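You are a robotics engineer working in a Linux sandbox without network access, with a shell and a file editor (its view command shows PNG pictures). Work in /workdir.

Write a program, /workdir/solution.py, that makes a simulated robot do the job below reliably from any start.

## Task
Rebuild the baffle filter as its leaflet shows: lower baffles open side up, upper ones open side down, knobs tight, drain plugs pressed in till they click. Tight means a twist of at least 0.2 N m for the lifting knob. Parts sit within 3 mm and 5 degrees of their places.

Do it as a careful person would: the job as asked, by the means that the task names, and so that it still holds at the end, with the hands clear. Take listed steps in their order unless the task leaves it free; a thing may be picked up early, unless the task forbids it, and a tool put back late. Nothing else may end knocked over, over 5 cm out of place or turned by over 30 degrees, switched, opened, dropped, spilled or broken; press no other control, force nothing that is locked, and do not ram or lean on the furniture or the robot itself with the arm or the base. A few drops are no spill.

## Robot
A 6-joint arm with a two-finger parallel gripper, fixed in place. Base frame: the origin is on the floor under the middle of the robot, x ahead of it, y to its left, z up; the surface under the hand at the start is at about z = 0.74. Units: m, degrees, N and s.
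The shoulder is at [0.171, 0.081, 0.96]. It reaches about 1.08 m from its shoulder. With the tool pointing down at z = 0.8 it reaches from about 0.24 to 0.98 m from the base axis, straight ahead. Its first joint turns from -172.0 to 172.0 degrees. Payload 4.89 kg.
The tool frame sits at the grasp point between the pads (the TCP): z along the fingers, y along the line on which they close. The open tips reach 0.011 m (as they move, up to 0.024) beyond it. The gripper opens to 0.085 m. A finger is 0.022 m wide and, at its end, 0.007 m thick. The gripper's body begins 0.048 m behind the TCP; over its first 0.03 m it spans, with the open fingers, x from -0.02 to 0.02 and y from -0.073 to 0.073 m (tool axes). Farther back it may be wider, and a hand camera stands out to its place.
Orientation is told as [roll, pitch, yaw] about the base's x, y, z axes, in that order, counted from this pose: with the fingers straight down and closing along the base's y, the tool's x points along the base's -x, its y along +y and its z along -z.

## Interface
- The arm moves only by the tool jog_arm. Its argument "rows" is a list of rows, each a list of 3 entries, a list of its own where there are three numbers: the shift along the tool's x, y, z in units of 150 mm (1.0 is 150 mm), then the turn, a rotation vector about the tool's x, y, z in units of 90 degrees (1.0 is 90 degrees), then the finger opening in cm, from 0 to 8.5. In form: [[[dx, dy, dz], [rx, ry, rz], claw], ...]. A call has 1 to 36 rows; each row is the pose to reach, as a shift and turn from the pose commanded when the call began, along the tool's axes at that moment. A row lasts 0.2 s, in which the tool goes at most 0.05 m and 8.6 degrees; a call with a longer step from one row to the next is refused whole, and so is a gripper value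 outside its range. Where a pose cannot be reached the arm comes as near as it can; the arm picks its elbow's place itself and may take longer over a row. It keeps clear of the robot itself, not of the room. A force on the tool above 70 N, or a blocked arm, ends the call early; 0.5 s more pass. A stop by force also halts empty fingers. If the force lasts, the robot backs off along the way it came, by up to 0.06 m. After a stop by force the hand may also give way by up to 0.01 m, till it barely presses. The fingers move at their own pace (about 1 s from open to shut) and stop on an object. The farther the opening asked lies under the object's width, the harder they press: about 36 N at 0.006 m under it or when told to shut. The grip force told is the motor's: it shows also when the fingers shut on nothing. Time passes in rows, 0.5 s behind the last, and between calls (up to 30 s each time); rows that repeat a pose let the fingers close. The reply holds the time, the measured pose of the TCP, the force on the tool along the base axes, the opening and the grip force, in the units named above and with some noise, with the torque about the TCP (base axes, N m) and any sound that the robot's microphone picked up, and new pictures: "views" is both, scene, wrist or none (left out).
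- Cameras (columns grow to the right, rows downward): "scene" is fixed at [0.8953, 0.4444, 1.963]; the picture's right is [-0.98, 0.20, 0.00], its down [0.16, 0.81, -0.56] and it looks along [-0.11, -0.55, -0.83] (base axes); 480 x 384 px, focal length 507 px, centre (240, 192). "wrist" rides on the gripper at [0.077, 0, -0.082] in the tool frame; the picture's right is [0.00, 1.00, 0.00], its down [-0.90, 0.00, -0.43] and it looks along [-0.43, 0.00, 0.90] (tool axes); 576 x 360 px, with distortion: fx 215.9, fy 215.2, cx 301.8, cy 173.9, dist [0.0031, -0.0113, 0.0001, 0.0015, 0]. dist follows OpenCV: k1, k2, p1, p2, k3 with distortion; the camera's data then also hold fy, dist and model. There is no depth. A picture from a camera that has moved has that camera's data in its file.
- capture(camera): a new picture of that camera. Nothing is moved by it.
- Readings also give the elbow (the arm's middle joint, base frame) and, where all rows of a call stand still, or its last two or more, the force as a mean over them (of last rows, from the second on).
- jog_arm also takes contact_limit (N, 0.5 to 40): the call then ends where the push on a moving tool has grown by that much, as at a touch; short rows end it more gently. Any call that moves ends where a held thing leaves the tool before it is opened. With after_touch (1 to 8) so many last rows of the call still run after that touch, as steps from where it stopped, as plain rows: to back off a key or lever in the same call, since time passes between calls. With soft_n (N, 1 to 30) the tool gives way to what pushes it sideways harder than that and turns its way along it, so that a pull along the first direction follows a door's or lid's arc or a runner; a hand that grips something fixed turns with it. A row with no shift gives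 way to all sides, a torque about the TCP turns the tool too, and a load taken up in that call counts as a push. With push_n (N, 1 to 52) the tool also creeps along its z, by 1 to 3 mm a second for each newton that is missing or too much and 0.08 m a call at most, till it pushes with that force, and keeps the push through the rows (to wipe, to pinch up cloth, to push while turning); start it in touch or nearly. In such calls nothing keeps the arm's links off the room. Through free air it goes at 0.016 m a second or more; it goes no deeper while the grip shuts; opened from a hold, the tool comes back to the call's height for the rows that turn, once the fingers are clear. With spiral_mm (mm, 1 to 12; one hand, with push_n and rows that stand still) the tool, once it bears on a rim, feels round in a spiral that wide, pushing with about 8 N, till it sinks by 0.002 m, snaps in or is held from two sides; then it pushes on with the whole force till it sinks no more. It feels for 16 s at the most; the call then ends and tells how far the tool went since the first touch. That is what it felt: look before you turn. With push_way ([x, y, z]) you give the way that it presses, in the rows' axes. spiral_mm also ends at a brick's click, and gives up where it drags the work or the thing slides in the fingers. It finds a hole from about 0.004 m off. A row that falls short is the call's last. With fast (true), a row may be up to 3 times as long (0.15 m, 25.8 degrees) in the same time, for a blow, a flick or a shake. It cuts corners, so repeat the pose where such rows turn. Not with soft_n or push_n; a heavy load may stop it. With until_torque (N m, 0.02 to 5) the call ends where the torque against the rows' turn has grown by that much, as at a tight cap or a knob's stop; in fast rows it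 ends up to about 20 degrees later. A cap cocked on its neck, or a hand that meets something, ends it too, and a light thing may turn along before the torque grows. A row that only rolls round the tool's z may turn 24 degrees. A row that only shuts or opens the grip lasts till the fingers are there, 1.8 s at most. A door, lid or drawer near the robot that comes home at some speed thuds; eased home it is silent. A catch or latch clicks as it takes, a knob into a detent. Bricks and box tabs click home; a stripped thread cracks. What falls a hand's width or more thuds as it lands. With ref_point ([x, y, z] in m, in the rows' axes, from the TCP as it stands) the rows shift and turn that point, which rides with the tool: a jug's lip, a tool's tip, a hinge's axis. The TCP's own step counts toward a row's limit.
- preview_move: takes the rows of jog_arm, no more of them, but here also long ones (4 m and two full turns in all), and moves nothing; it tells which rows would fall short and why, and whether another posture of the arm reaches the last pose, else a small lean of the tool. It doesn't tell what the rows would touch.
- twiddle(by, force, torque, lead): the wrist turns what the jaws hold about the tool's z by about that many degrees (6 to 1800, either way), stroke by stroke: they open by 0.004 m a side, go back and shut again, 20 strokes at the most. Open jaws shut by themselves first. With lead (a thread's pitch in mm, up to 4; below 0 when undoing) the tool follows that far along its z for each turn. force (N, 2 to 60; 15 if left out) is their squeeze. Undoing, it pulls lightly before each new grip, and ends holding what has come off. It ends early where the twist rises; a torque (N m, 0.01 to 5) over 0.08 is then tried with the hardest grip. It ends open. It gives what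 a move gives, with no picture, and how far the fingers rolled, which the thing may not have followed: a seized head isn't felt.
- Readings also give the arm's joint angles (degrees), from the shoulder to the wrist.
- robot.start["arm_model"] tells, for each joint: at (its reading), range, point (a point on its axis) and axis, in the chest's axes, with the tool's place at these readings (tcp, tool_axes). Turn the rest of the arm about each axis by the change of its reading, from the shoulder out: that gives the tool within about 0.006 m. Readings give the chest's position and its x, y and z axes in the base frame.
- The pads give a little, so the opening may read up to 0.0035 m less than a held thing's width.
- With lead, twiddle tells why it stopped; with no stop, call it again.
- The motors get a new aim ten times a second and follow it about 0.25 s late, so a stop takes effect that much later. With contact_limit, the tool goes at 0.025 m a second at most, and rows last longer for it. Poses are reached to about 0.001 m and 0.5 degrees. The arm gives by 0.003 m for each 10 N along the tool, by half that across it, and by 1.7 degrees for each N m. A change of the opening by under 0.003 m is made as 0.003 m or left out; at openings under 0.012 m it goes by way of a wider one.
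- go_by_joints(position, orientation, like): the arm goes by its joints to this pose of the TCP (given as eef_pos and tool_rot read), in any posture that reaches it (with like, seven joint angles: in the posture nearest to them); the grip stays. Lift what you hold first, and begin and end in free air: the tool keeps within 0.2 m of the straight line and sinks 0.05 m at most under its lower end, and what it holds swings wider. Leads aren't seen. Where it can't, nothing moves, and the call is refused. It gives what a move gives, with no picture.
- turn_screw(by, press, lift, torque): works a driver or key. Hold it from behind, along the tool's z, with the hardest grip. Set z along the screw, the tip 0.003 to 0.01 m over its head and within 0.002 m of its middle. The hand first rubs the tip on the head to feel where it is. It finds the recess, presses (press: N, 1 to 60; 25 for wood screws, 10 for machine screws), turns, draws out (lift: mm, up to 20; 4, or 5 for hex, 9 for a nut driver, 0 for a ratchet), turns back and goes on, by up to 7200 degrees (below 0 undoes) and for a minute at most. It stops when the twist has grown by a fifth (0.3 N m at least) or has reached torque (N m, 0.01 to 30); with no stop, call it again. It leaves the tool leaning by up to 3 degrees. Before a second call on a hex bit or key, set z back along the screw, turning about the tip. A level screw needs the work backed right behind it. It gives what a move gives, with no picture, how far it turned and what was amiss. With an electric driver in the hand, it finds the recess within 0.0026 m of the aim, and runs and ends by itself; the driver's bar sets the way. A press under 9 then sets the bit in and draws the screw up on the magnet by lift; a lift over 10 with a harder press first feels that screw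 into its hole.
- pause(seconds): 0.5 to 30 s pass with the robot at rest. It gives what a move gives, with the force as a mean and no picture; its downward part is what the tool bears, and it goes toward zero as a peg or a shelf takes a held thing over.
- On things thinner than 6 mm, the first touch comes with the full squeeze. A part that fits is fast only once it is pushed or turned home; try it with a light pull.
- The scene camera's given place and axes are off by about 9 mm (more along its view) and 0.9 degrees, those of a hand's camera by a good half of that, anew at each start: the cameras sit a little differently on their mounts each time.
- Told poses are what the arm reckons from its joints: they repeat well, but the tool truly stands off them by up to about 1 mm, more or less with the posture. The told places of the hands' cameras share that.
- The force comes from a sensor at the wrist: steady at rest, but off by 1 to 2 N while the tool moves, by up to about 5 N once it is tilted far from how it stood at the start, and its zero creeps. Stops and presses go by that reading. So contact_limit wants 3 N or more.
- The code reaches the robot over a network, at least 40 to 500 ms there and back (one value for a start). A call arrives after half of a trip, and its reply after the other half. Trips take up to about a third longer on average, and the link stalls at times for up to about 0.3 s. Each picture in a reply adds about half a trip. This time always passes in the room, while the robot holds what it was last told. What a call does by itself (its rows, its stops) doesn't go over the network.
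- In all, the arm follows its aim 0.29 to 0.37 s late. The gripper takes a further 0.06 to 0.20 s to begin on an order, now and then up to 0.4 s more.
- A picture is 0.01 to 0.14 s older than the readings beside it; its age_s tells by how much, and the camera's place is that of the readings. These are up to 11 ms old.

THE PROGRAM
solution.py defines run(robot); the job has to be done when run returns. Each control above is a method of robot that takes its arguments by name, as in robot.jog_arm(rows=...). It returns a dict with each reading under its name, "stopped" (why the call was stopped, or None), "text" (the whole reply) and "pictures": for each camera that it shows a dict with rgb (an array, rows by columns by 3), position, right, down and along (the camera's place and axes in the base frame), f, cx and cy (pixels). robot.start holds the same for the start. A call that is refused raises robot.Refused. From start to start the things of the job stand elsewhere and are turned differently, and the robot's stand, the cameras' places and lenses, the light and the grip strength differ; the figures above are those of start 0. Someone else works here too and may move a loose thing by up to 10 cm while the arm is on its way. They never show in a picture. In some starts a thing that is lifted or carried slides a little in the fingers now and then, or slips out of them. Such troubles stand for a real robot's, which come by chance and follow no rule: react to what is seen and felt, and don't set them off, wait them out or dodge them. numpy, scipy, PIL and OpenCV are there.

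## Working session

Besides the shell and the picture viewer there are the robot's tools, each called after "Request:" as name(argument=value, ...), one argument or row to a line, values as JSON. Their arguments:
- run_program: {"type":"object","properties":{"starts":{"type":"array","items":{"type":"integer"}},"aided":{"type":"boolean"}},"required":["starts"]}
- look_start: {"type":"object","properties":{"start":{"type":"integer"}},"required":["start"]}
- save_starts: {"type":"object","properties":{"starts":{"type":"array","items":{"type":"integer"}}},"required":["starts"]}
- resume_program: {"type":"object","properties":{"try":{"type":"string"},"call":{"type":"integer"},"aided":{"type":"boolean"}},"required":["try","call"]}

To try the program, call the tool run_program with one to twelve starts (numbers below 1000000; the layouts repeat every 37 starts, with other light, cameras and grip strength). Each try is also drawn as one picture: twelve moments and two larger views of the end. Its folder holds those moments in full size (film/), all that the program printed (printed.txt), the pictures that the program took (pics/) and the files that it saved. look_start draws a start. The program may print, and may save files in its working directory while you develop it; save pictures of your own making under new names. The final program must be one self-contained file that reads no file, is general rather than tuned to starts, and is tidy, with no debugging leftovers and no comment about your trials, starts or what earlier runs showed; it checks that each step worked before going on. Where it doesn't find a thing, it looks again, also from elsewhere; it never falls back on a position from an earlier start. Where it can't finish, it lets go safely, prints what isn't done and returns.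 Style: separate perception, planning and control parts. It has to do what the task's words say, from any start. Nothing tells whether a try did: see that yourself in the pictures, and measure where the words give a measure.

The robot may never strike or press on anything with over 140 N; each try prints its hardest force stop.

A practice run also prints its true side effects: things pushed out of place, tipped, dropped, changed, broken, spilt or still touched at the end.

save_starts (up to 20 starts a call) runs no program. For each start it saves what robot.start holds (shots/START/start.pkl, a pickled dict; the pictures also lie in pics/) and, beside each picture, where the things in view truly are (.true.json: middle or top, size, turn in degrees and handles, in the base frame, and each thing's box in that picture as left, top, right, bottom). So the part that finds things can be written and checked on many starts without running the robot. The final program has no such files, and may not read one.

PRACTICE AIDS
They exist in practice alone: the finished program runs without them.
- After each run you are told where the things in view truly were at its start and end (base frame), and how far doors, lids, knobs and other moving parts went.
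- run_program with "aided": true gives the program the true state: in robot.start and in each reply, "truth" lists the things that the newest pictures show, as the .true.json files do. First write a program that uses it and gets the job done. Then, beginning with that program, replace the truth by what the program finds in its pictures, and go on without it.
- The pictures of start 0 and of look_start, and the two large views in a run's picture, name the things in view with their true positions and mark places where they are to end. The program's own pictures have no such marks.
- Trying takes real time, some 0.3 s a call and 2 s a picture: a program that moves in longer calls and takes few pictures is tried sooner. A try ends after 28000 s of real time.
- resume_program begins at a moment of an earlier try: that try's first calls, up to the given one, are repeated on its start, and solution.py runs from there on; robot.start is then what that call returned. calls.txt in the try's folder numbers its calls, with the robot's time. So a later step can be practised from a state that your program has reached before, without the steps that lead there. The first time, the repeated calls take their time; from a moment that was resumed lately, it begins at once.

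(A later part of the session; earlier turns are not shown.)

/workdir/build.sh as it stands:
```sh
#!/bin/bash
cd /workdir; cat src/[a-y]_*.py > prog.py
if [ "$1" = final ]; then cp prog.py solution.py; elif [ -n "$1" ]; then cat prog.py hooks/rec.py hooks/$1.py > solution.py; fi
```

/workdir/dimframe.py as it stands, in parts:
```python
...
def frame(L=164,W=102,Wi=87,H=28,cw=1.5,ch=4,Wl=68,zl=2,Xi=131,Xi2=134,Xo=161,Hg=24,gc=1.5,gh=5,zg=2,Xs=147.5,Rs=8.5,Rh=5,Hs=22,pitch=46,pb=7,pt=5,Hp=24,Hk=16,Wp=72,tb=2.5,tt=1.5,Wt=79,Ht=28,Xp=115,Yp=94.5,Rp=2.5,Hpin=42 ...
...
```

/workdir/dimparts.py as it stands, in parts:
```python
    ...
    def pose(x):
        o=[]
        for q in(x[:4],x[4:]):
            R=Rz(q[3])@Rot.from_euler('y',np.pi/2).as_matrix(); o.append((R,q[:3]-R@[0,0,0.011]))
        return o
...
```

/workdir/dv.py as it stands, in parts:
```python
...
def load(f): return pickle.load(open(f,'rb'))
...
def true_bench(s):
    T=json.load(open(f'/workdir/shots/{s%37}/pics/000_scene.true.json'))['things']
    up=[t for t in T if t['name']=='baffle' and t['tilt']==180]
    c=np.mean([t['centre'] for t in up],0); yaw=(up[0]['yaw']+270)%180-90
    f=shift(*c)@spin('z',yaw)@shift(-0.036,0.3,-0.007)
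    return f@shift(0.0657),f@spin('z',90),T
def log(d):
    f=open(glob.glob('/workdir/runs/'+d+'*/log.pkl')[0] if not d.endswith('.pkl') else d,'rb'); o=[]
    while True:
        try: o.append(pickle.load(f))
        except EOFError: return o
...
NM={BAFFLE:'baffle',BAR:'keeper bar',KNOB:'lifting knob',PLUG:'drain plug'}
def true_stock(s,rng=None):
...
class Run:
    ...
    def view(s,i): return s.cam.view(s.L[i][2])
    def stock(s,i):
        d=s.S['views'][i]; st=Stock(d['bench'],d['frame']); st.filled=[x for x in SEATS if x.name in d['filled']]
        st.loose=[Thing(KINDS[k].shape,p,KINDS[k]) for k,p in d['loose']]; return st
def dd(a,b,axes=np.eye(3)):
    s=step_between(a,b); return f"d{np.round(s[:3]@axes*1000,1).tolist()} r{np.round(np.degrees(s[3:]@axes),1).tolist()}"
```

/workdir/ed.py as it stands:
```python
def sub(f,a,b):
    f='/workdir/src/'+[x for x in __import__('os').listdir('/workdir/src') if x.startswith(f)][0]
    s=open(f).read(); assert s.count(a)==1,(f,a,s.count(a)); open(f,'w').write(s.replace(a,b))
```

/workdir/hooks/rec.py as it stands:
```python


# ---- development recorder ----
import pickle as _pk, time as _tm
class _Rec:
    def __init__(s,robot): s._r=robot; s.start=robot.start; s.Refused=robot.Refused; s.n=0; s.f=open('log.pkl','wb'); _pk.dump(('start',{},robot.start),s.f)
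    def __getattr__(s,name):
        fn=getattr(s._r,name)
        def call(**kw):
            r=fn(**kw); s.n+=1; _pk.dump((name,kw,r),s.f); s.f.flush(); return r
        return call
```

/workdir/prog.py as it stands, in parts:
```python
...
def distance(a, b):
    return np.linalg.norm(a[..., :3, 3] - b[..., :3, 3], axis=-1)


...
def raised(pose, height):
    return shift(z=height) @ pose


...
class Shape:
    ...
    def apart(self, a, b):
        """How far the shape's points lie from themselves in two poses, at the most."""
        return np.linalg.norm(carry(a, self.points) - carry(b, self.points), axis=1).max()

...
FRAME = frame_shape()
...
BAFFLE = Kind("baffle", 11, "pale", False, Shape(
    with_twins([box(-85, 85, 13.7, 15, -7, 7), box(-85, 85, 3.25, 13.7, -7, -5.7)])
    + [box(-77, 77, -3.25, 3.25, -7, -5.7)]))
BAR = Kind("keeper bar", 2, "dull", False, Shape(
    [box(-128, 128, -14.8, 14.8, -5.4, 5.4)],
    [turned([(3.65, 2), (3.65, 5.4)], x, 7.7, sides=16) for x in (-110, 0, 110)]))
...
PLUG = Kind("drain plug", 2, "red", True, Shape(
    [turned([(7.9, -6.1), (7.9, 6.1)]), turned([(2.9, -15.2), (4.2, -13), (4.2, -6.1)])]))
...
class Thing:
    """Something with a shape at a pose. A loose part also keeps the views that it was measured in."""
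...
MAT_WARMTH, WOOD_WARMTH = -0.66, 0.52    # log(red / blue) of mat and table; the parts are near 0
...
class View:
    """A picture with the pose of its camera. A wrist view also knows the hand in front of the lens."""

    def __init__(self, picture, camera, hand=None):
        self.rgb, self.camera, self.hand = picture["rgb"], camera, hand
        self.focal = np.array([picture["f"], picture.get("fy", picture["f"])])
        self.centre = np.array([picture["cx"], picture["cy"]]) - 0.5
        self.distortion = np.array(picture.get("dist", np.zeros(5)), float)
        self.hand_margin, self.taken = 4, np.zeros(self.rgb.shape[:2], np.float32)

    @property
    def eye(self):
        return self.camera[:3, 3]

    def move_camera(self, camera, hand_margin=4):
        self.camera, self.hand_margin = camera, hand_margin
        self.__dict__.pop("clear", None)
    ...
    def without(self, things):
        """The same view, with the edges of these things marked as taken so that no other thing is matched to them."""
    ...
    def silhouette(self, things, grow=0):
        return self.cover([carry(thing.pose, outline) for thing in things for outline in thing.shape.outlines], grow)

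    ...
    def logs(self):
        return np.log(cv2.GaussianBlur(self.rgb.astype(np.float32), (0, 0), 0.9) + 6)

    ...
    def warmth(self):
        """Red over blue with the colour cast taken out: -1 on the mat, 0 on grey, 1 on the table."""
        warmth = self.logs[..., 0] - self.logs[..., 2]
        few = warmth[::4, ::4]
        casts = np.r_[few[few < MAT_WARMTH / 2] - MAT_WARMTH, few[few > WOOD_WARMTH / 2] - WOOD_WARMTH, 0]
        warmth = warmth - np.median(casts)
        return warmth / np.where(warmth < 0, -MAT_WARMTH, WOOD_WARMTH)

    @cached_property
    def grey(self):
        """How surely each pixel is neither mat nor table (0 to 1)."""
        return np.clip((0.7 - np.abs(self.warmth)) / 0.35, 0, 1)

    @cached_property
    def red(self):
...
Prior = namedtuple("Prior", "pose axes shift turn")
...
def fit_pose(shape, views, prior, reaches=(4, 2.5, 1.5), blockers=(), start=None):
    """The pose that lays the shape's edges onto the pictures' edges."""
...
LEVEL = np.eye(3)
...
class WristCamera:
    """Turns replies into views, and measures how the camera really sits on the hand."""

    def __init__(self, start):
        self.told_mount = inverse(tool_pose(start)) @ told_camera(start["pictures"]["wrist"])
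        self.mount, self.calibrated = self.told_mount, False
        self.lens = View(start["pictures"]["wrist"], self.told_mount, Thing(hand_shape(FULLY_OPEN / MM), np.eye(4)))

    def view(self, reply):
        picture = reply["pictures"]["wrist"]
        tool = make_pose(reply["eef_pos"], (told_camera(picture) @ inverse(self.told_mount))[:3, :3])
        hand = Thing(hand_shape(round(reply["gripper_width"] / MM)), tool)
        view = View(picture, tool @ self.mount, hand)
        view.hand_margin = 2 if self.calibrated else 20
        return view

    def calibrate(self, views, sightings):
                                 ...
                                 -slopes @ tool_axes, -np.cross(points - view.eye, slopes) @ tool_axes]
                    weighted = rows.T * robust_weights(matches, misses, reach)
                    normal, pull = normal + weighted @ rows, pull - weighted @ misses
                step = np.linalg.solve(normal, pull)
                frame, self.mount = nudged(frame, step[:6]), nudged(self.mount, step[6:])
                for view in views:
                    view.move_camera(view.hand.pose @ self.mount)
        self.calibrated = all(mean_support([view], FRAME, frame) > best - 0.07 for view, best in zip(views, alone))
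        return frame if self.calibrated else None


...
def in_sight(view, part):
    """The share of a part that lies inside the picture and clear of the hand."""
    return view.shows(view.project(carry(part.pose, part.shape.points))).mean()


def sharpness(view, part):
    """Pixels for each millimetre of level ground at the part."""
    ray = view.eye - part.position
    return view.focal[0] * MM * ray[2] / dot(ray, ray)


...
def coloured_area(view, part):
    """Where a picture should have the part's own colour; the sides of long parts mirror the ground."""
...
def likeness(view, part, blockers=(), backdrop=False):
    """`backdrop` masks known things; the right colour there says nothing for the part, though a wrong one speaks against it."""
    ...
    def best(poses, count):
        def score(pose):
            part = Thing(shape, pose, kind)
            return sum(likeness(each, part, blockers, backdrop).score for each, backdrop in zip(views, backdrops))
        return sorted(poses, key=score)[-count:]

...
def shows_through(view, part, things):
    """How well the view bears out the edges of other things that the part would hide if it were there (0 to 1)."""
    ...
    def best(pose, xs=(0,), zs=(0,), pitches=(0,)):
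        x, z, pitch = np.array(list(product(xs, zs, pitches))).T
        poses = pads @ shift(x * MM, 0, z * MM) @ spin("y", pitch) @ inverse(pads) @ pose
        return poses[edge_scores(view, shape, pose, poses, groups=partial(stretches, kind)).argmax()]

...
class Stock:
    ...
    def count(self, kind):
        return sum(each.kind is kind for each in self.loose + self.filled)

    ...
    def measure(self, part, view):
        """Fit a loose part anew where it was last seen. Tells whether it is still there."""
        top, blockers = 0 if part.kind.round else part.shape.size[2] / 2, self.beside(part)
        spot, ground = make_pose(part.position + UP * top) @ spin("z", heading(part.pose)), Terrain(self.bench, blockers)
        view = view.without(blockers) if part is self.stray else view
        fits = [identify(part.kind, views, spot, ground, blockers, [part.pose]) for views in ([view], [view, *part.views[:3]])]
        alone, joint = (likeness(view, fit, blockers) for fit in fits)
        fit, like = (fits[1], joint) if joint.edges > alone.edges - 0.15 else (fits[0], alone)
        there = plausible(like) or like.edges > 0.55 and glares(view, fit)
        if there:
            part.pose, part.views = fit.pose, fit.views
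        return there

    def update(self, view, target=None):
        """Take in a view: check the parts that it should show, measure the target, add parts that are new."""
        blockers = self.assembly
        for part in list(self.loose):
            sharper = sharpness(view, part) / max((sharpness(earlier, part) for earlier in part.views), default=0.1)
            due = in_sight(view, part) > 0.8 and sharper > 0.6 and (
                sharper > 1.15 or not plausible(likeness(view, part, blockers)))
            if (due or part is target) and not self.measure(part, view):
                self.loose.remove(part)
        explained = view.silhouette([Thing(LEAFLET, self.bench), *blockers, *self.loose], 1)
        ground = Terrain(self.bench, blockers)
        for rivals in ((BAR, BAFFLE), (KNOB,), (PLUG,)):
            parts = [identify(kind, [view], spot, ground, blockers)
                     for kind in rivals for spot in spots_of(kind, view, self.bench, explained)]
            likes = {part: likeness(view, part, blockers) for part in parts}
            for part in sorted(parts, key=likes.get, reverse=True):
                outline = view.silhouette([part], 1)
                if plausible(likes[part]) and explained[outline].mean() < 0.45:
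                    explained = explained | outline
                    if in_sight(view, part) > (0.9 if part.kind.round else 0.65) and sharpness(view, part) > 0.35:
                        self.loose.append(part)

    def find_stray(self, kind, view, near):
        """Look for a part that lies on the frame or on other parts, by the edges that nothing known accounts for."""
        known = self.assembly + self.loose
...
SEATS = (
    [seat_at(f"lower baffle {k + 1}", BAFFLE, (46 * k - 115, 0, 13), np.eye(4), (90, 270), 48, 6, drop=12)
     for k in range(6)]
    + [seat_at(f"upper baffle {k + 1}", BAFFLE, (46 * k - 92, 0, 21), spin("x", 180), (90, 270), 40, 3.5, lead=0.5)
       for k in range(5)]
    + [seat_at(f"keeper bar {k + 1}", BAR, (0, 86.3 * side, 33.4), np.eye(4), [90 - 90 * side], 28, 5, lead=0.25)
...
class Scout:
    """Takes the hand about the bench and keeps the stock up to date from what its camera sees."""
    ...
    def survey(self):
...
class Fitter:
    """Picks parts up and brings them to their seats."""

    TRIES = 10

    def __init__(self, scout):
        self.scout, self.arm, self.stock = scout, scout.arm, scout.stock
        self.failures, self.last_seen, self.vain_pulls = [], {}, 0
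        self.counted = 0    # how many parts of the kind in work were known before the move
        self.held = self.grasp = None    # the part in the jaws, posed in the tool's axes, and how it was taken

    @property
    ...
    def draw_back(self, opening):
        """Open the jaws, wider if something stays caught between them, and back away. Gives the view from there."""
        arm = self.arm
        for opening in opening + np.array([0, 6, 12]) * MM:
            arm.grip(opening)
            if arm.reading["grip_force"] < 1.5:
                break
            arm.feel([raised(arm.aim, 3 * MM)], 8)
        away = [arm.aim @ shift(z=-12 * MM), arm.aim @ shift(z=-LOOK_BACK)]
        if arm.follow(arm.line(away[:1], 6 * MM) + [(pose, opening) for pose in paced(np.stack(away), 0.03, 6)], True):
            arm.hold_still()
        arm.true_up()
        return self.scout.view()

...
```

View /workdir/v/a.png

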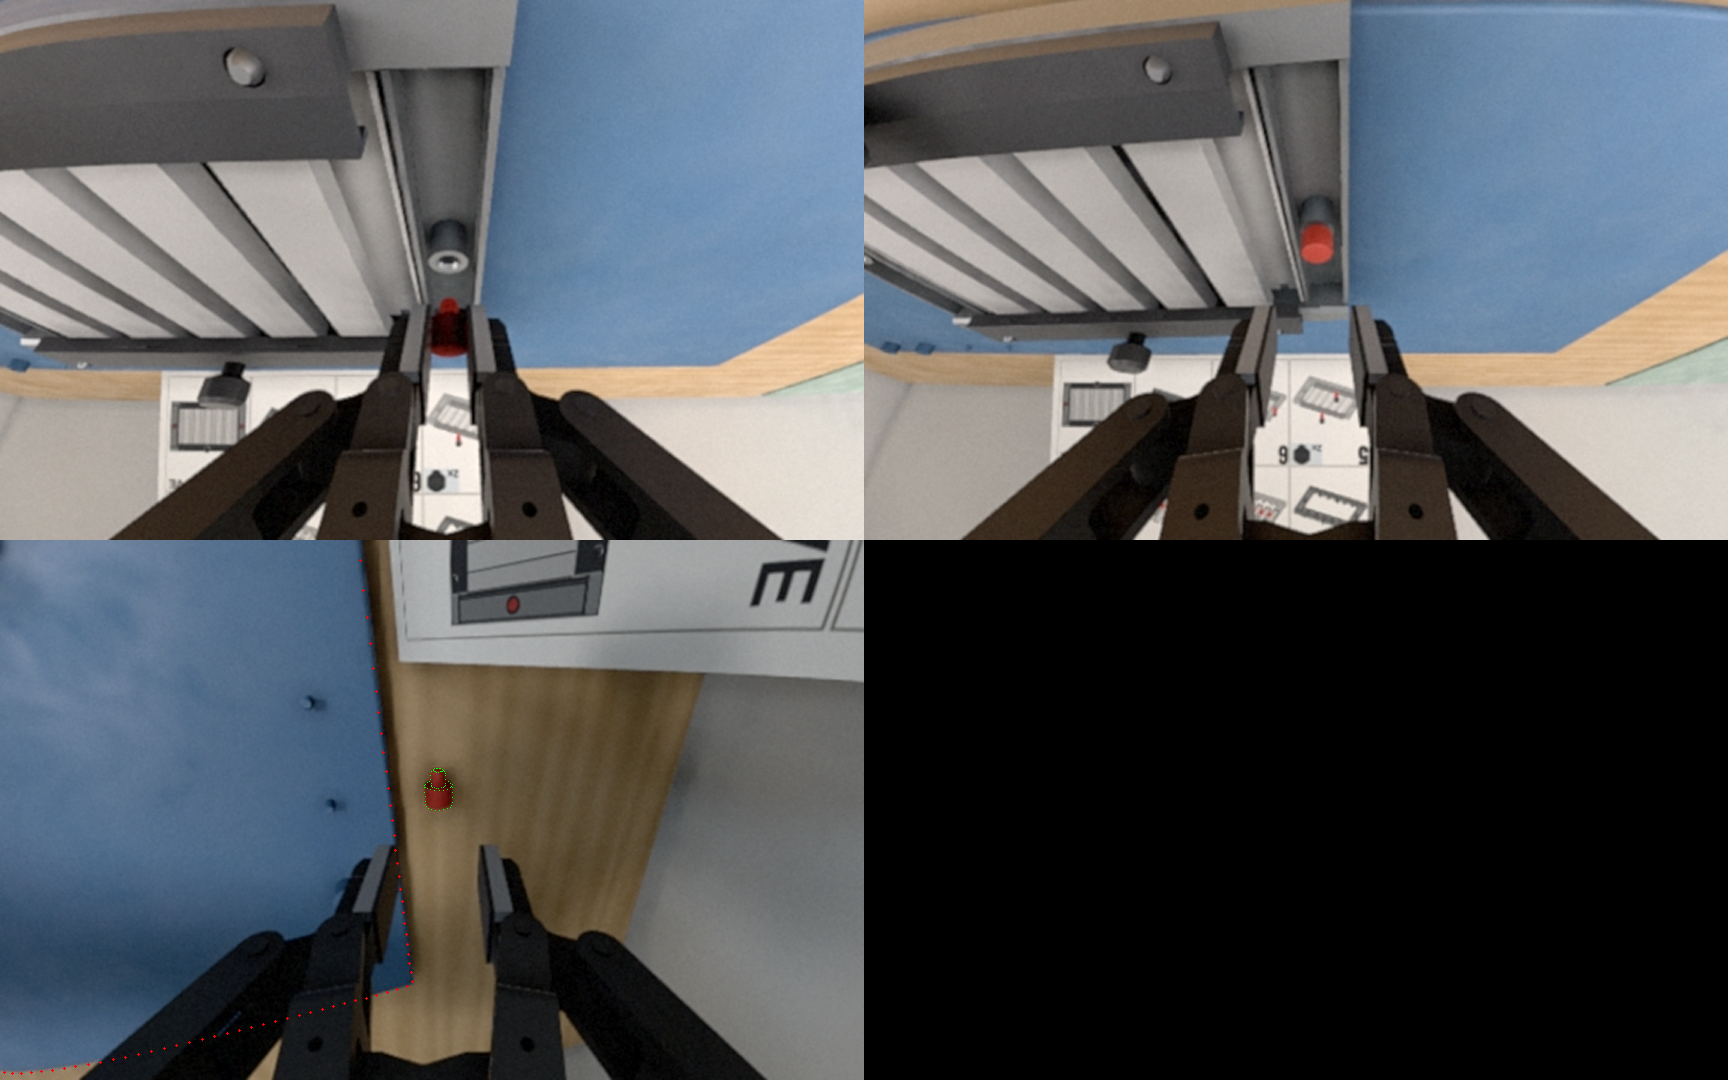

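```bash
cd /workdir; export OMP_NUM_THREADS=1 OPENBLAS_NUM_THREADS=1; cat > t23.py <<'E'
from dv import *
names=[f.split('/')[1] for f in sorted(glob.glob('runs/0[23]*/log.pkl')) if f.split('/')[1][:3]>='028']
rel=[]
for n in names:
    L=log(n); s=int(n.split('start')[1])
    for i in range(2,len(L)):
        nm,k,r=L[i]
        if nm=='jog_arm' and len(k['rows'])==1 and np.abs(k['rows'][0][0]).max()<1e-6 and np.abs(k['rows'][0][1]).max()<1e-6 and k['rows'][0][2]/100>L[i-1][2]['gripper_width']+0.003:
            rel.append((n,i,k['rows'][0][2]*10,r['gripper_width']*1000-k['rows'][0][2]*10,r['grip_force']))
    # cast from the frame
    cam=WristCamera(L[0][2]); bench,frame,T=true_bench(s)
    V=[cam.view(r) for nm,k,r in L[:4] if r.get('pictures',{}).get('wrist')]; cs=[]
    for v in V[1:]:
        ins=v.silhouette([Thing(FRAME,frame)])&(v.clear>0); raw=(v.logs[...,0]-v.logs[...,2])[ins]; light=v.logs.mean(2)[ins]
        ok=(light>np.percentile(light,50))&(v.rgb.max(2)[ins]<250)
        cs.append(np.median(raw[ok]) if ok.sum()>50 else np.nan)
    st=true_stock(s); got={BAFFLE:[],BAR:[]}
    for nm,k,r in L[4:9]:
        if not r.get('pictures',{}).get('wrist'): continue
        v=cam.view(r)
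        for p in st.loose:
            if p.kind in got and in_sight(v,p)>.9 and sharpness(v,p)>.5 and p.pose[2,2]*(1 if p.kind is BAR else -1)>.9:
                ins=cv2.erode(coloured_area(v,p).astype('uint8'),np.ones((5,5)))>0
                ins&=(v.clear>0)&(v.rgb.max(2)<250)
                if ins.sum()>50: got[p.kind].append(np.median((v.logs[...,0]-v.logs[...,2])[ins]))
    print(n,np.round(cs,2),'baffle %.2f bar %.2f'%tuple(np.median(got[k]) if got[k] else np.nan for k in got),flush=True)
d=np.array([x[3] for x in rel]); f=np.array([x[4] for x in rel]); print(len(rel),np.percentile(d,[0,1,50,99,100]),np.percentile(f,[50,90,99,100]))
print([(x[0],x[1],round(x[2],1),round(x[3],1),x[4]) for x in rel if abs(x[3])>1 or x[4]>1])
E
timeout 570 python3 t23.py
```

```text
028_start223 [ 0.01 -0.01 -0.  ] baffle 0.06 bar 0.01
028_start225 [-0.07 -0.08 -0.08] baffle -0.01 bar -0.07
028_start228 [-0.05 -0.05 -0.05] baffle 0.04 bar -0.03
028_start230 [0.02 0.01 0.01] baffle 0.08 bar 0.07
028_start233 [0.01 0.01 0.  ] baffle 0.06 bar 0.04
028_start236 [-0.1  -0.09 -0.09] baffle -0.00 bar -0.07
028_start240 [-0.04 -0.04 -0.03] baffle 0.03 bar -0.05
028_start244 [-0.08 -0.09 -0.08] baffle -0.01 bar nan
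028_start246 [-0.08 -0.07 -0.07] baffle -0.01 bar -0.07
028_start248 [-0.06 -0.06 -0.06] baffle 0.02 bar 0.08
028_start252 [-0.07 -0.08 -0.08] baffle -0.01 bar -0.09
028_start256 [-0.06 -0.06 -0.05] baffle 0.01 bar -0.05
029_start222 [-0.21 -0.21 -0.2 ] baffle -0.14 bar -0.21
029_start224 [-0.09 -0.08 -0.07] baffle -0.01 bar -0.08
029_start226 [0.06 0.05 0.05] baffle 0.12 bar 0.13
029_start227 [-0.   -0.01 -0.01] baffle 0.06 bar 0.03
029_start229 [-0.1  -0.11 -0.11] baffle -0.02 bar -0.10
029_start238 [-0.08 -0.06 -0.08] baffle 0.00 bar -0.08
029_start245 [0.05 0.05 0.06] baffle 0.12 bar 0.10
029_start250 [-0.05 -0.04 -0.05] baffle 0.03 bar -0.03
029_start251 [-0.06 -0.08 -0.07] baffle 0.01 bar 0.01
029_start283 [-0.04 -0.04 -0.03] baffle 0.03 bar -0.04
030_start259 [0.14 0.12 0.12] baffle 0.19 bar 0.25
030_start263 [-0.04 -0.05 -0.06] baffle 0.04 bar -0.01
030_start268 [-0.08 -0.08 -0.09] baffle -0.01 bar -0.09
030_start269 [0.03 0.02 0.02] baffle 0.10 bar 0.06
030_start271 [-0.12 -0.12 -0.13] baffle -0.04 bar -0.12
030_start272 [-0.08 -0.08 -0.08] baffle -0.01 bar -0.11
030_start274 [-0.18 -0.18 -0.18] baffle -0.09 bar -0.19
030_start275 [-0.11 -0.11 -0.1 ] baffle -0.06 bar -0.05
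030_start276 [-0.   -0.01 -0.01] baffle 0.06 bar 0.01
030_start278 [-0.14 -0.14 -0.13] baffle -0.07 bar -0.14
030_start279 [0.01 0.01 0.01] baffle 0.08 bar 0.02
030_start280 [0.03 0.02 0.01] baffle 0.09 bar 0.07
792 [-0.6 -0.5 -0.1  0.8  3.9] [0.1 0.1 0.2 3.4]
[('030_start276', 216, 22.8, 2.3, 3.4), ('030_start276', 218, 28.8, 3.9, 1.4)]
```

```bash
cd /workdir; export OMP_NUM_THREADS=1 OPENBLAS_NUM_THREADS=1; python3 - <<'E'
from ed import sub
sub('b_','''    """A picture with the pose of its camera. A wrist view also knows the hand in front of the lens."""

    def __init__(self, picture, camera, hand=None):
        self.rgb, self.camera, self.hand = picture["rgb"], camera, hand
''','''    """A picture with the pose of its camera. A wrist view also knows the hand in front of the lens.

    `casts` are the least and the most colour cast that the camera may have.
    """

    def __init__(self, picture, camera, hand=None, casts=(-1, 1)):
        self.rgb, self.camera, self.hand, self.casts = picture["rgb"], camera, hand, casts
''')
sub('b_','''        warmth = self.logs[..., 0] - self.logs[..., 2]
        few = warmth[::4, ::4]
        casts = np.r_[few[few < MAT_WARMTH / 2] - MAT_WARMTH, few[few > WOOD_WARMTH / 2] - WOOD_WARMTH, 0]
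        warmth = warmth - np.median(casts)
        return warmth / np.where(warmth < 0, -MAT_WARMTH, WOOD_WARMTH)
''','''        warmth = self.logs[..., 0] - self.logs[..., 2]
        few = warmth[::4, ::4]
        casts = np.r_[few[few < MAT_WARMTH / 2] - MAT_WARMTH, few[few > WOOD_WARMTH / 2] - WOOD_WARMTH, 0]
        warmth = warmth - np.clip(np.median(casts), *self.casts)
        return warmth / np.where(warmth < 0, -MAT_WARMTH, WOOD_WARMTH)

    def cast_on(self, thing):
        """The colour cast as a grey thing shows it on its brighter half, which mirrors the ground the least."""
        logs = self.logs[self.silhouette([thing]) & (self.clear > 0)]
        red, _, blue = logs[logs.mean(1) >= np.median(logs.mean(1))].T
        return np.median(red - blue)
''')
sub('c_','''    """Turns replies into views, and measures how the camera really sits on the hand."""''','''    """Turns replies into views, and measures how the camera really sits on the hand and tints its pictures."""''')
sub('c_','''        self.mount, self.calibrated = self.told_mount, False
''','''        self.mount, self.casts, self.calibrated = self.told_mount, (-1, 1), False
''')
sub('c_','''View(picture, tool @ self.mount, hand)''','''View(picture, tool @ self.mount, hand, self.casts)''')
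sub('c_','''        return frame if self.calibrated else None
''','''        if not self.calibrated:
            return None
        self.casts = np.median([view.cast_on(Thing(FRAME, frame)) for view in views]) + (-0.04, 0.16)
        return frame
''')
sub('d_','''            part.pose, part.views = fit.pose, fit.views
        return there
''','''            part.pose, part.views = fit.pose, fit.views
        return there or likeness(view, part, blockers).edges > 0.8

    def drop_doubles(self, view, target):
        """Of loose parts that take up the same room, keep the target or else the one that the view bears out best."""
        def doubled(part):
            others = [other for other in self.loose if other.kind is part.kind and other is not part]
            return any(distance(other.pose, part.pose) < 0.75 * part.shape.size.min() for other in others)

        for part in sorted(filter(doubled, self.loose), key=lambda part: (part is target, likeness(view, part).edges)):
            if doubled(part):
                self.loose.remove(part)
''')
sub('d_','''                        self.loose.append(part)

    def find_stray''','''                        self.loose.append(part)
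        self.drop_doubles(view, target)

    def find_stray''')
sub('t_','''arm.reading["grip_force"] < 1.5:''','''arm.reading["grip_force"] < 0.7:''')
sub('t_','TRIES = 10','TRIES = 14')
E
./build.sh; cat > t24.py <<'E'
# shows_seated: positives and negatives, with and without the part's own edges masked
from dv import *
def through2(view,part,things): return shows_through(view.without([part]),part,things)
out=[]
for n in sys.argv[1:]:
    R=Run(n); ids=sorted(R.S['views'])
    for i,j in zip(ids,ids[1:]):
        r=R.L[i][2]
        if not r.get('pictures',{}).get('wrist') or r['grip_force']>1: continue
        st=R.stock(j); a=R.stock(i); v=R.view(i)
        if in_sight(v,st.frame)<0.3: continue
        if len(st.filled)==len(a.filled) and not (n=='030_start263' and i in (57,58,60,61)): 
            if len(st.filled)>=13 or in_sight(v,st.frame)<.6: continue
        full=list(st.filled)+([SEATS[5]] if n=='030_start263' and i in (57,58,60,61) else [])
        tests=[(full[-1],1,full[:-1])] if full else []
        if len(full)<17: tests.append((SEATS[len(full)],0,full))
        for seat,truth,others in tests:
            st.filled=others; kind=seat.kind; blockers=st.assembly; place=raised(st.frame.pose@seat.poses[0],seat.rest if not truth or len(a.filled)<len(full) else 0)
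            if in_sight(v,Thing(kind.shape,place))<.6: continue
            pose=fit_pose(kind.shape,[v],Prior(place,LEVEL,(0.7,0.7,2),(2,2,1)),(4,3,2,1.5),blockers); part=Thing(kind.shape,pose,kind)
            lk=likeness(v,part,blockers)
            out.append((n,i,seat.name,truth,lk.edges,lk.colour,shows_through(v,part,blockers),through2(v,part,blockers),kind.shape.apart(pose,place)*1000,seat.lead))
pickle.dump(out,open('v/seated.pkl','wb'))
E
timeout 560 python3 t24.py 030_start263 030_start259 030_start271 030_start276 030_start278 029_start226 029_start238 029_start245 028_start246; python3 - <<'E'
import pickle,numpy as np
o=pickle.load(open('/workdir/v/seated.pkl','rb'))
for grp in ('lower','upper','keeper','knob','drain'):
    for t in (1,0):
        a=np.array([x[4:] for x in o if x[2].startswith(grp) and x[3]==t])
        if len(a): print(grp,t,len(a),'edges',np.percentile(a[:,0],[0,10,50,90,100]).round(2),'lead1',np.percentile(a[:,0]-a[:,2],[0,10,50,90,100]).round(2),'lead2',np.percentile(a[:,0]-a[:,3],[0,10,50,90,100]).round(2))
for x in o:
    if x[0]=='030_start263' and x[1] in (57,58,60,61,62): print(x[:4],np.round(x[4:],2))
E
```

```text
lower 1 77 edges [0.45 0.58 0.67 0.76 0.83] lead1 [0.09 0.3  0.44 0.53 0.59] lead2 [0.12 0.5  0.63 0.73 0.77]
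lower 0 63 edges [0.07 0.14 0.28 0.57 0.77] lead1 [-0.45 -0.33 -0.25 -0.04  0.21] lead2 [-0.31 -0.22 -0.12  0.15  0.57]
upper 1 43 edges [0.82 0.9  0.93 0.95 0.96] lead1 [0.73 0.86 0.91 0.94 0.95] lead2 [0.81 0.89 0.92 0.94 0.95]
upper 0 47 edges [0.33 0.4  0.48 0.63 0.72] lead1 [-0.23 -0.16 -0.04  0.09  0.25] lead2 [-0.22 -0.15 -0.03  0.13  0.3 ]
keeper 1 16 edges [0.74 0.76 0.8  0.87 0.9 ] lead1 [0.64 0.67 0.72 0.79 0.81] lead2 [0.69 0.7  0.75 0.83 0.86]
keeper 0 21 edges [0.25 0.31 0.36 0.57 0.58] lead1 [-0.44 -0.38 -0.3  -0.12 -0.11] lead2 [-0.46 -0.38 -0.29 -0.12 -0.11]
knob 1 15 edges [0.62 0.67 0.74 0.79 0.79] lead1 [0.36 0.4  0.47 0.55 0.57] lead2 [0.48 0.56 0.65 0.71 0.73]
knob 0 16 edges [0.06 0.07 0.17 0.23 0.47] lead1 [-0.41 -0.38 -0.29 -0.17 -0.07] lead2 [-0.35 -0.33 -0.21 -0.1  -0.01]
drain 1 14 edges [0.64 0.67 0.78 0.87 0.92] lead1 [0.34 0.39 0.56 0.68 0.78] lead2 [0.46 0.47 0.65 0.75 0.86]
drain 0 5 edges [0.29 0.3  0.31 0.43 0.47] lead1 [-0.26 -0.23 -0.13 -0.07 -0.06] lead2 [-0.13 -0.11 -0.01  0.22  0.29]
('030_start263', 57, 'lower baffle 6', 1) [0.55 0.99 0.37 0.05 6.45 0.15]
('030_start263', 57, 'upper baffle 1', 0) [0.63 0.83 0.54 0.5  1.65 0.5 ]
('030_start263', 58, 'lower baffle 6', 1) [0.69 1.   0.31 0.   2.27 0.15]
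('030_start263', 58, 'upper baffle 1', 0) [0.58 0.89 0.52 0.52 3.22 0.5 ]
('030_start263', 60, 'lower baffle 6', 1) [0.56 1.   0.42 0.06 4.27 0.15]
('030_start263', 60, 'upper baffle 1', 0) [0.53 0.79 0.55 0.51 2.97 0.5 ]
('030_start263', 61, 'lower baffle 6', 1) [0.59 1.   0.51 0.06 1.1  0.15]
('030_start263', 61, 'upper baffle 1', 0) [0.71 0.65 0.47 0.41 4.14 0.5 ]
('030_start263', 62, 'lower baffle 6', 1) [0.67 1.   0.2  0.06 1.68 0.15]
('030_start263', 62, 'upper baffle 1', 0) [0.63 0.77 0.5  0.48 8.37 0.5 ]
```

```bash
cd /workdir; python3 - <<'E'
import pickle,numpy as np
o=pickle.load(open('/workdir/v/seated.pkl','rb'))
print('edges colour hid1 hid2 apart')
for x in o:
    if x[2].startswith('lower') and (x[3]==0 and x[4]>.42 or x[3]==1 and (x[4]-x[6]<.3 or x[4]<.55)): print(x[:4],np.round(x[4:9],2))
E
```

```text
edges colour hid1 hid2 apart
('030_start263', 57, 'lower baffle 6', 1) [0.55 0.99 0.37 0.05 6.45]
('030_start263', 60, 'lower baffle 6', 1) [0.56 1.   0.42 0.06 4.27]
('030_start263', 61, 'lower baffle 6', 1) [0.59 1.   0.51 0.06 1.1 ]
('030_start259', 56, 'lower baffle 6', 0) [0.66 0.97 0.6  0.09 4.9 ]
('030_start278', 8, 'lower baffle 1', 0) [0.56 0.17 0.64 0.57 2.5 ]
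('029_start226', 77, 'lower baffle 5', 1) [0.69 0.97 0.49 0.57 2.48]
('029_start226', 77, 'lower baffle 6', 0) [0.69 0.34 0.78 0.55 1.59]
('029_start226', 79, 'lower baffle 5', 1) [0.53 0.97 0.33 0.   2.52]
('029_start226', 83, 'lower baffle 5', 1) [0.58 0.98 0.37 0.13 3.79]
('029_start226', 92, 'lower baffle 6', 0) [0.63 0.24 0.58 0.46 2.26]
('029_start226', 99, 'lower baffle 6', 0) [0.77 0.21 0.61 0.32 3.78]
('029_start226', 113, 'lower baffle 5', 1) [0.55 0.97 0.17 0.14 1.83]
('029_start226', 113, 'lower baffle 6', 0) [0.43 0.31 0.46 0.41 3.2 ]
('029_start226', 114, 'lower baffle 6', 0) [0.51 0.27 0.62 0.59 2.19]
('029_start226', 115, 'lower baffle 6', 0) [0.71 0.17 0.68 0.45 4.06]
('029_start226', 129, 'lower baffle 6', 0) [0.54 0.25 0.6  0.49 3.52]
('029_start226', 138, 'lower baffle 6', 0) [0.7  0.2  0.49 0.46 3.43]
('029_start226', 142, 'lower baffle 6', 0) [0.48 0.22 0.55 0.45 1.84]
('029_start226', 143, 'lower baffle 5', 1) [0.45 1.   0.32 0.07 5.69]
('029_start226', 145, 'lower baffle 6', 0) [0.57 0.34 0.44 0.45 3.97]
('029_start245', 47, 'lower baffle 6', 0) [0.42 0.19 0.67 0.5  1.65]
('028_start246', 68, 'lower baffle 6', 1) [0.71 0.97 0.42 0.05 4.35]
```

```bash
cd /workdir; export OMP_NUM_THREADS=1 OPENBLAS_NUM_THREADS=1; python3 - <<'E'
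from ed import sub
sub('d_','''shows_through(views[0], part, blockers)''','''shows_through(views[0].without([part]), part, blockers)''')
E
./build.sh; cat > t25.py <<'E'
# survey regression with the calibrated colour cast: replays the survey of each log with the present program
from dv import *
class End(BaseException): pass
def check(name,clamp=True):
    L=log(name); s=int(name.split('start')[1]); T=[x for x in true_bench(s)[2] if x['name'] in NM.values()]
    class R:
        start=L[0][2]; n=0; Refused=type('Refused',(Exception,),{})
        def __getattr__(self,a):
            def call(**k):
                R.n+=1; return L[R.n][2]
            return call
    sc=Scout(R()); t=time.time(); sc.survey(); st=sc.stock; out=[]; used=set()
    for p in st.loose:
        c=[(np.linalg.norm((np.array(x['centre'])-p.position)[:2]),k) for k,x in enumerate(T) if x['name']==NM[p.kind]]
        d,k=min(c,default=(1,-1))
        if d>(.008 if p.kind.round else .004): out.append(f"EXTRA {p.kind.name[:6]}{np.round(p.position*1000).astype(int).tolist()} {d*1000:.0f}" if p.kind is not PLUG else '')
        else:
            used.add(k)
            if p.kind is BAFFLE and (p.pose[2,2]<0)!=(T[k]['tilt']>90): out.append('FLIP')
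    out+=[f"MISS {x['name'][-6:]}{x['centre']}" for k,x in enumerate(T) if k not in used]
    old=open(glob.glob(f'runs/{name}/trace.txt')[0]).readline().count('[')-2
    print(name,np.round(sc.camera.casts,2),len(st.loose),'was',old,f'{time.time()-t:.0f}s',' '.join(out),flush=True)
for n in sys.argv[1:]: check(n)
E
timeout 570 python3 t25.py $(ls -d runs/030*/ runs/029*/ | cut -d/ -f2)
```

```text
029_start222 [-0.24 -0.04] 17 was 17 15s 
029_start224 [-0.12  0.08] 17 was 17 10s 
029_start226 [0.02 0.22] 16 was 16 12s  MISS baffle[1.091, -0.194, 0.757]
029_start227 [-0.04  0.16] 17 was 17 10s 
029_start229 [-0.15  0.05] 17 was 17 14s 
029_start238 [-0.11  0.09] 17 was 17 16s EXTRA baffle[667, -177, 757] 5  MISS baffle[0.667, -0.172, 0.756]
029_start245 [0.02 0.22] 17 was 17 12s   MISS n plug[0.877, -0.064, 0.748]
029_start250 [-0.08  0.12] 17 was 17 13s 
029_start251 [-0.1  0.1] 17 was 17 12s  
029_start283 [-0.08  0.12] 17 was 17 12s 
030_start259 [0.09 0.29] 17 was 17 13s 
030_start263 [-0.09  0.11] 17 was 17 12s 
030_start268 [-0.12  0.08] 17 was 17 10s 
030_start269 [-0.02  0.18] 17 was 17 12s 
030_start271 [-0.16  0.04] 17 was 18 11s 
030_start272 [-0.12  0.08] 17 was 17 10s 
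030_start274 [-0.21 -0.01] 17 was 17 9s 
030_start275 [-0.14  0.06] 17 was 17 11s 
030_start276 [-0.05  0.15] 17 was 17 11s 
030_start278 [-0.18  0.02] 17 was 17 13s 
030_start279 [-0.03  0.17] 18 was 18 10s EXTRA baffle[949, -91, 752] 185 
030_start280 [-0.02  0.18] 17 was 17 10s 
```

```bash
cd /workdir; export OMP_NUM_THREADS=1 OPENBLAS_NUM_THREADS=1; cat > t22.py <<'E'
from dv import *
R=Run('030_start259'); R.cam.casts=(0.09,0.29)
for i in (107,110,114,117,127):
    v=R.view(i); st=R.stock(i); p=[p for p in st.loose if p.kind is BAR][0]; old=p.pose.copy(); there=st.measure(p,v)
    print(i,there,dd(old,p.pose),np.round(likeness(v,p,st.assembly),2))
E
python3 t22.py; ./build.sh dbg
```

```text
107 True d[-0.0, 0.2, 0.0] r[0.0, -0.0, 0.0] [725.26   0.93   0.99]
110 True d[0.0, 0.1, -0.0] r[-0.0, 0.0, 0.0] [811.07   0.9    0.99]
114 True d[-0.3, 0.0, -0.0] r[0.0, -0.0, -0.0] [660.75   0.92   0.99]
117 True d[0.1, 0.2, -0.0] r[0.0, -0.0, 0.0] [795.67   0.92   0.99]
127 True d[0.4, 0.1, 0.0] r[-0.0, 0.0, -0.0] [766.63   0.93   0.99]
```

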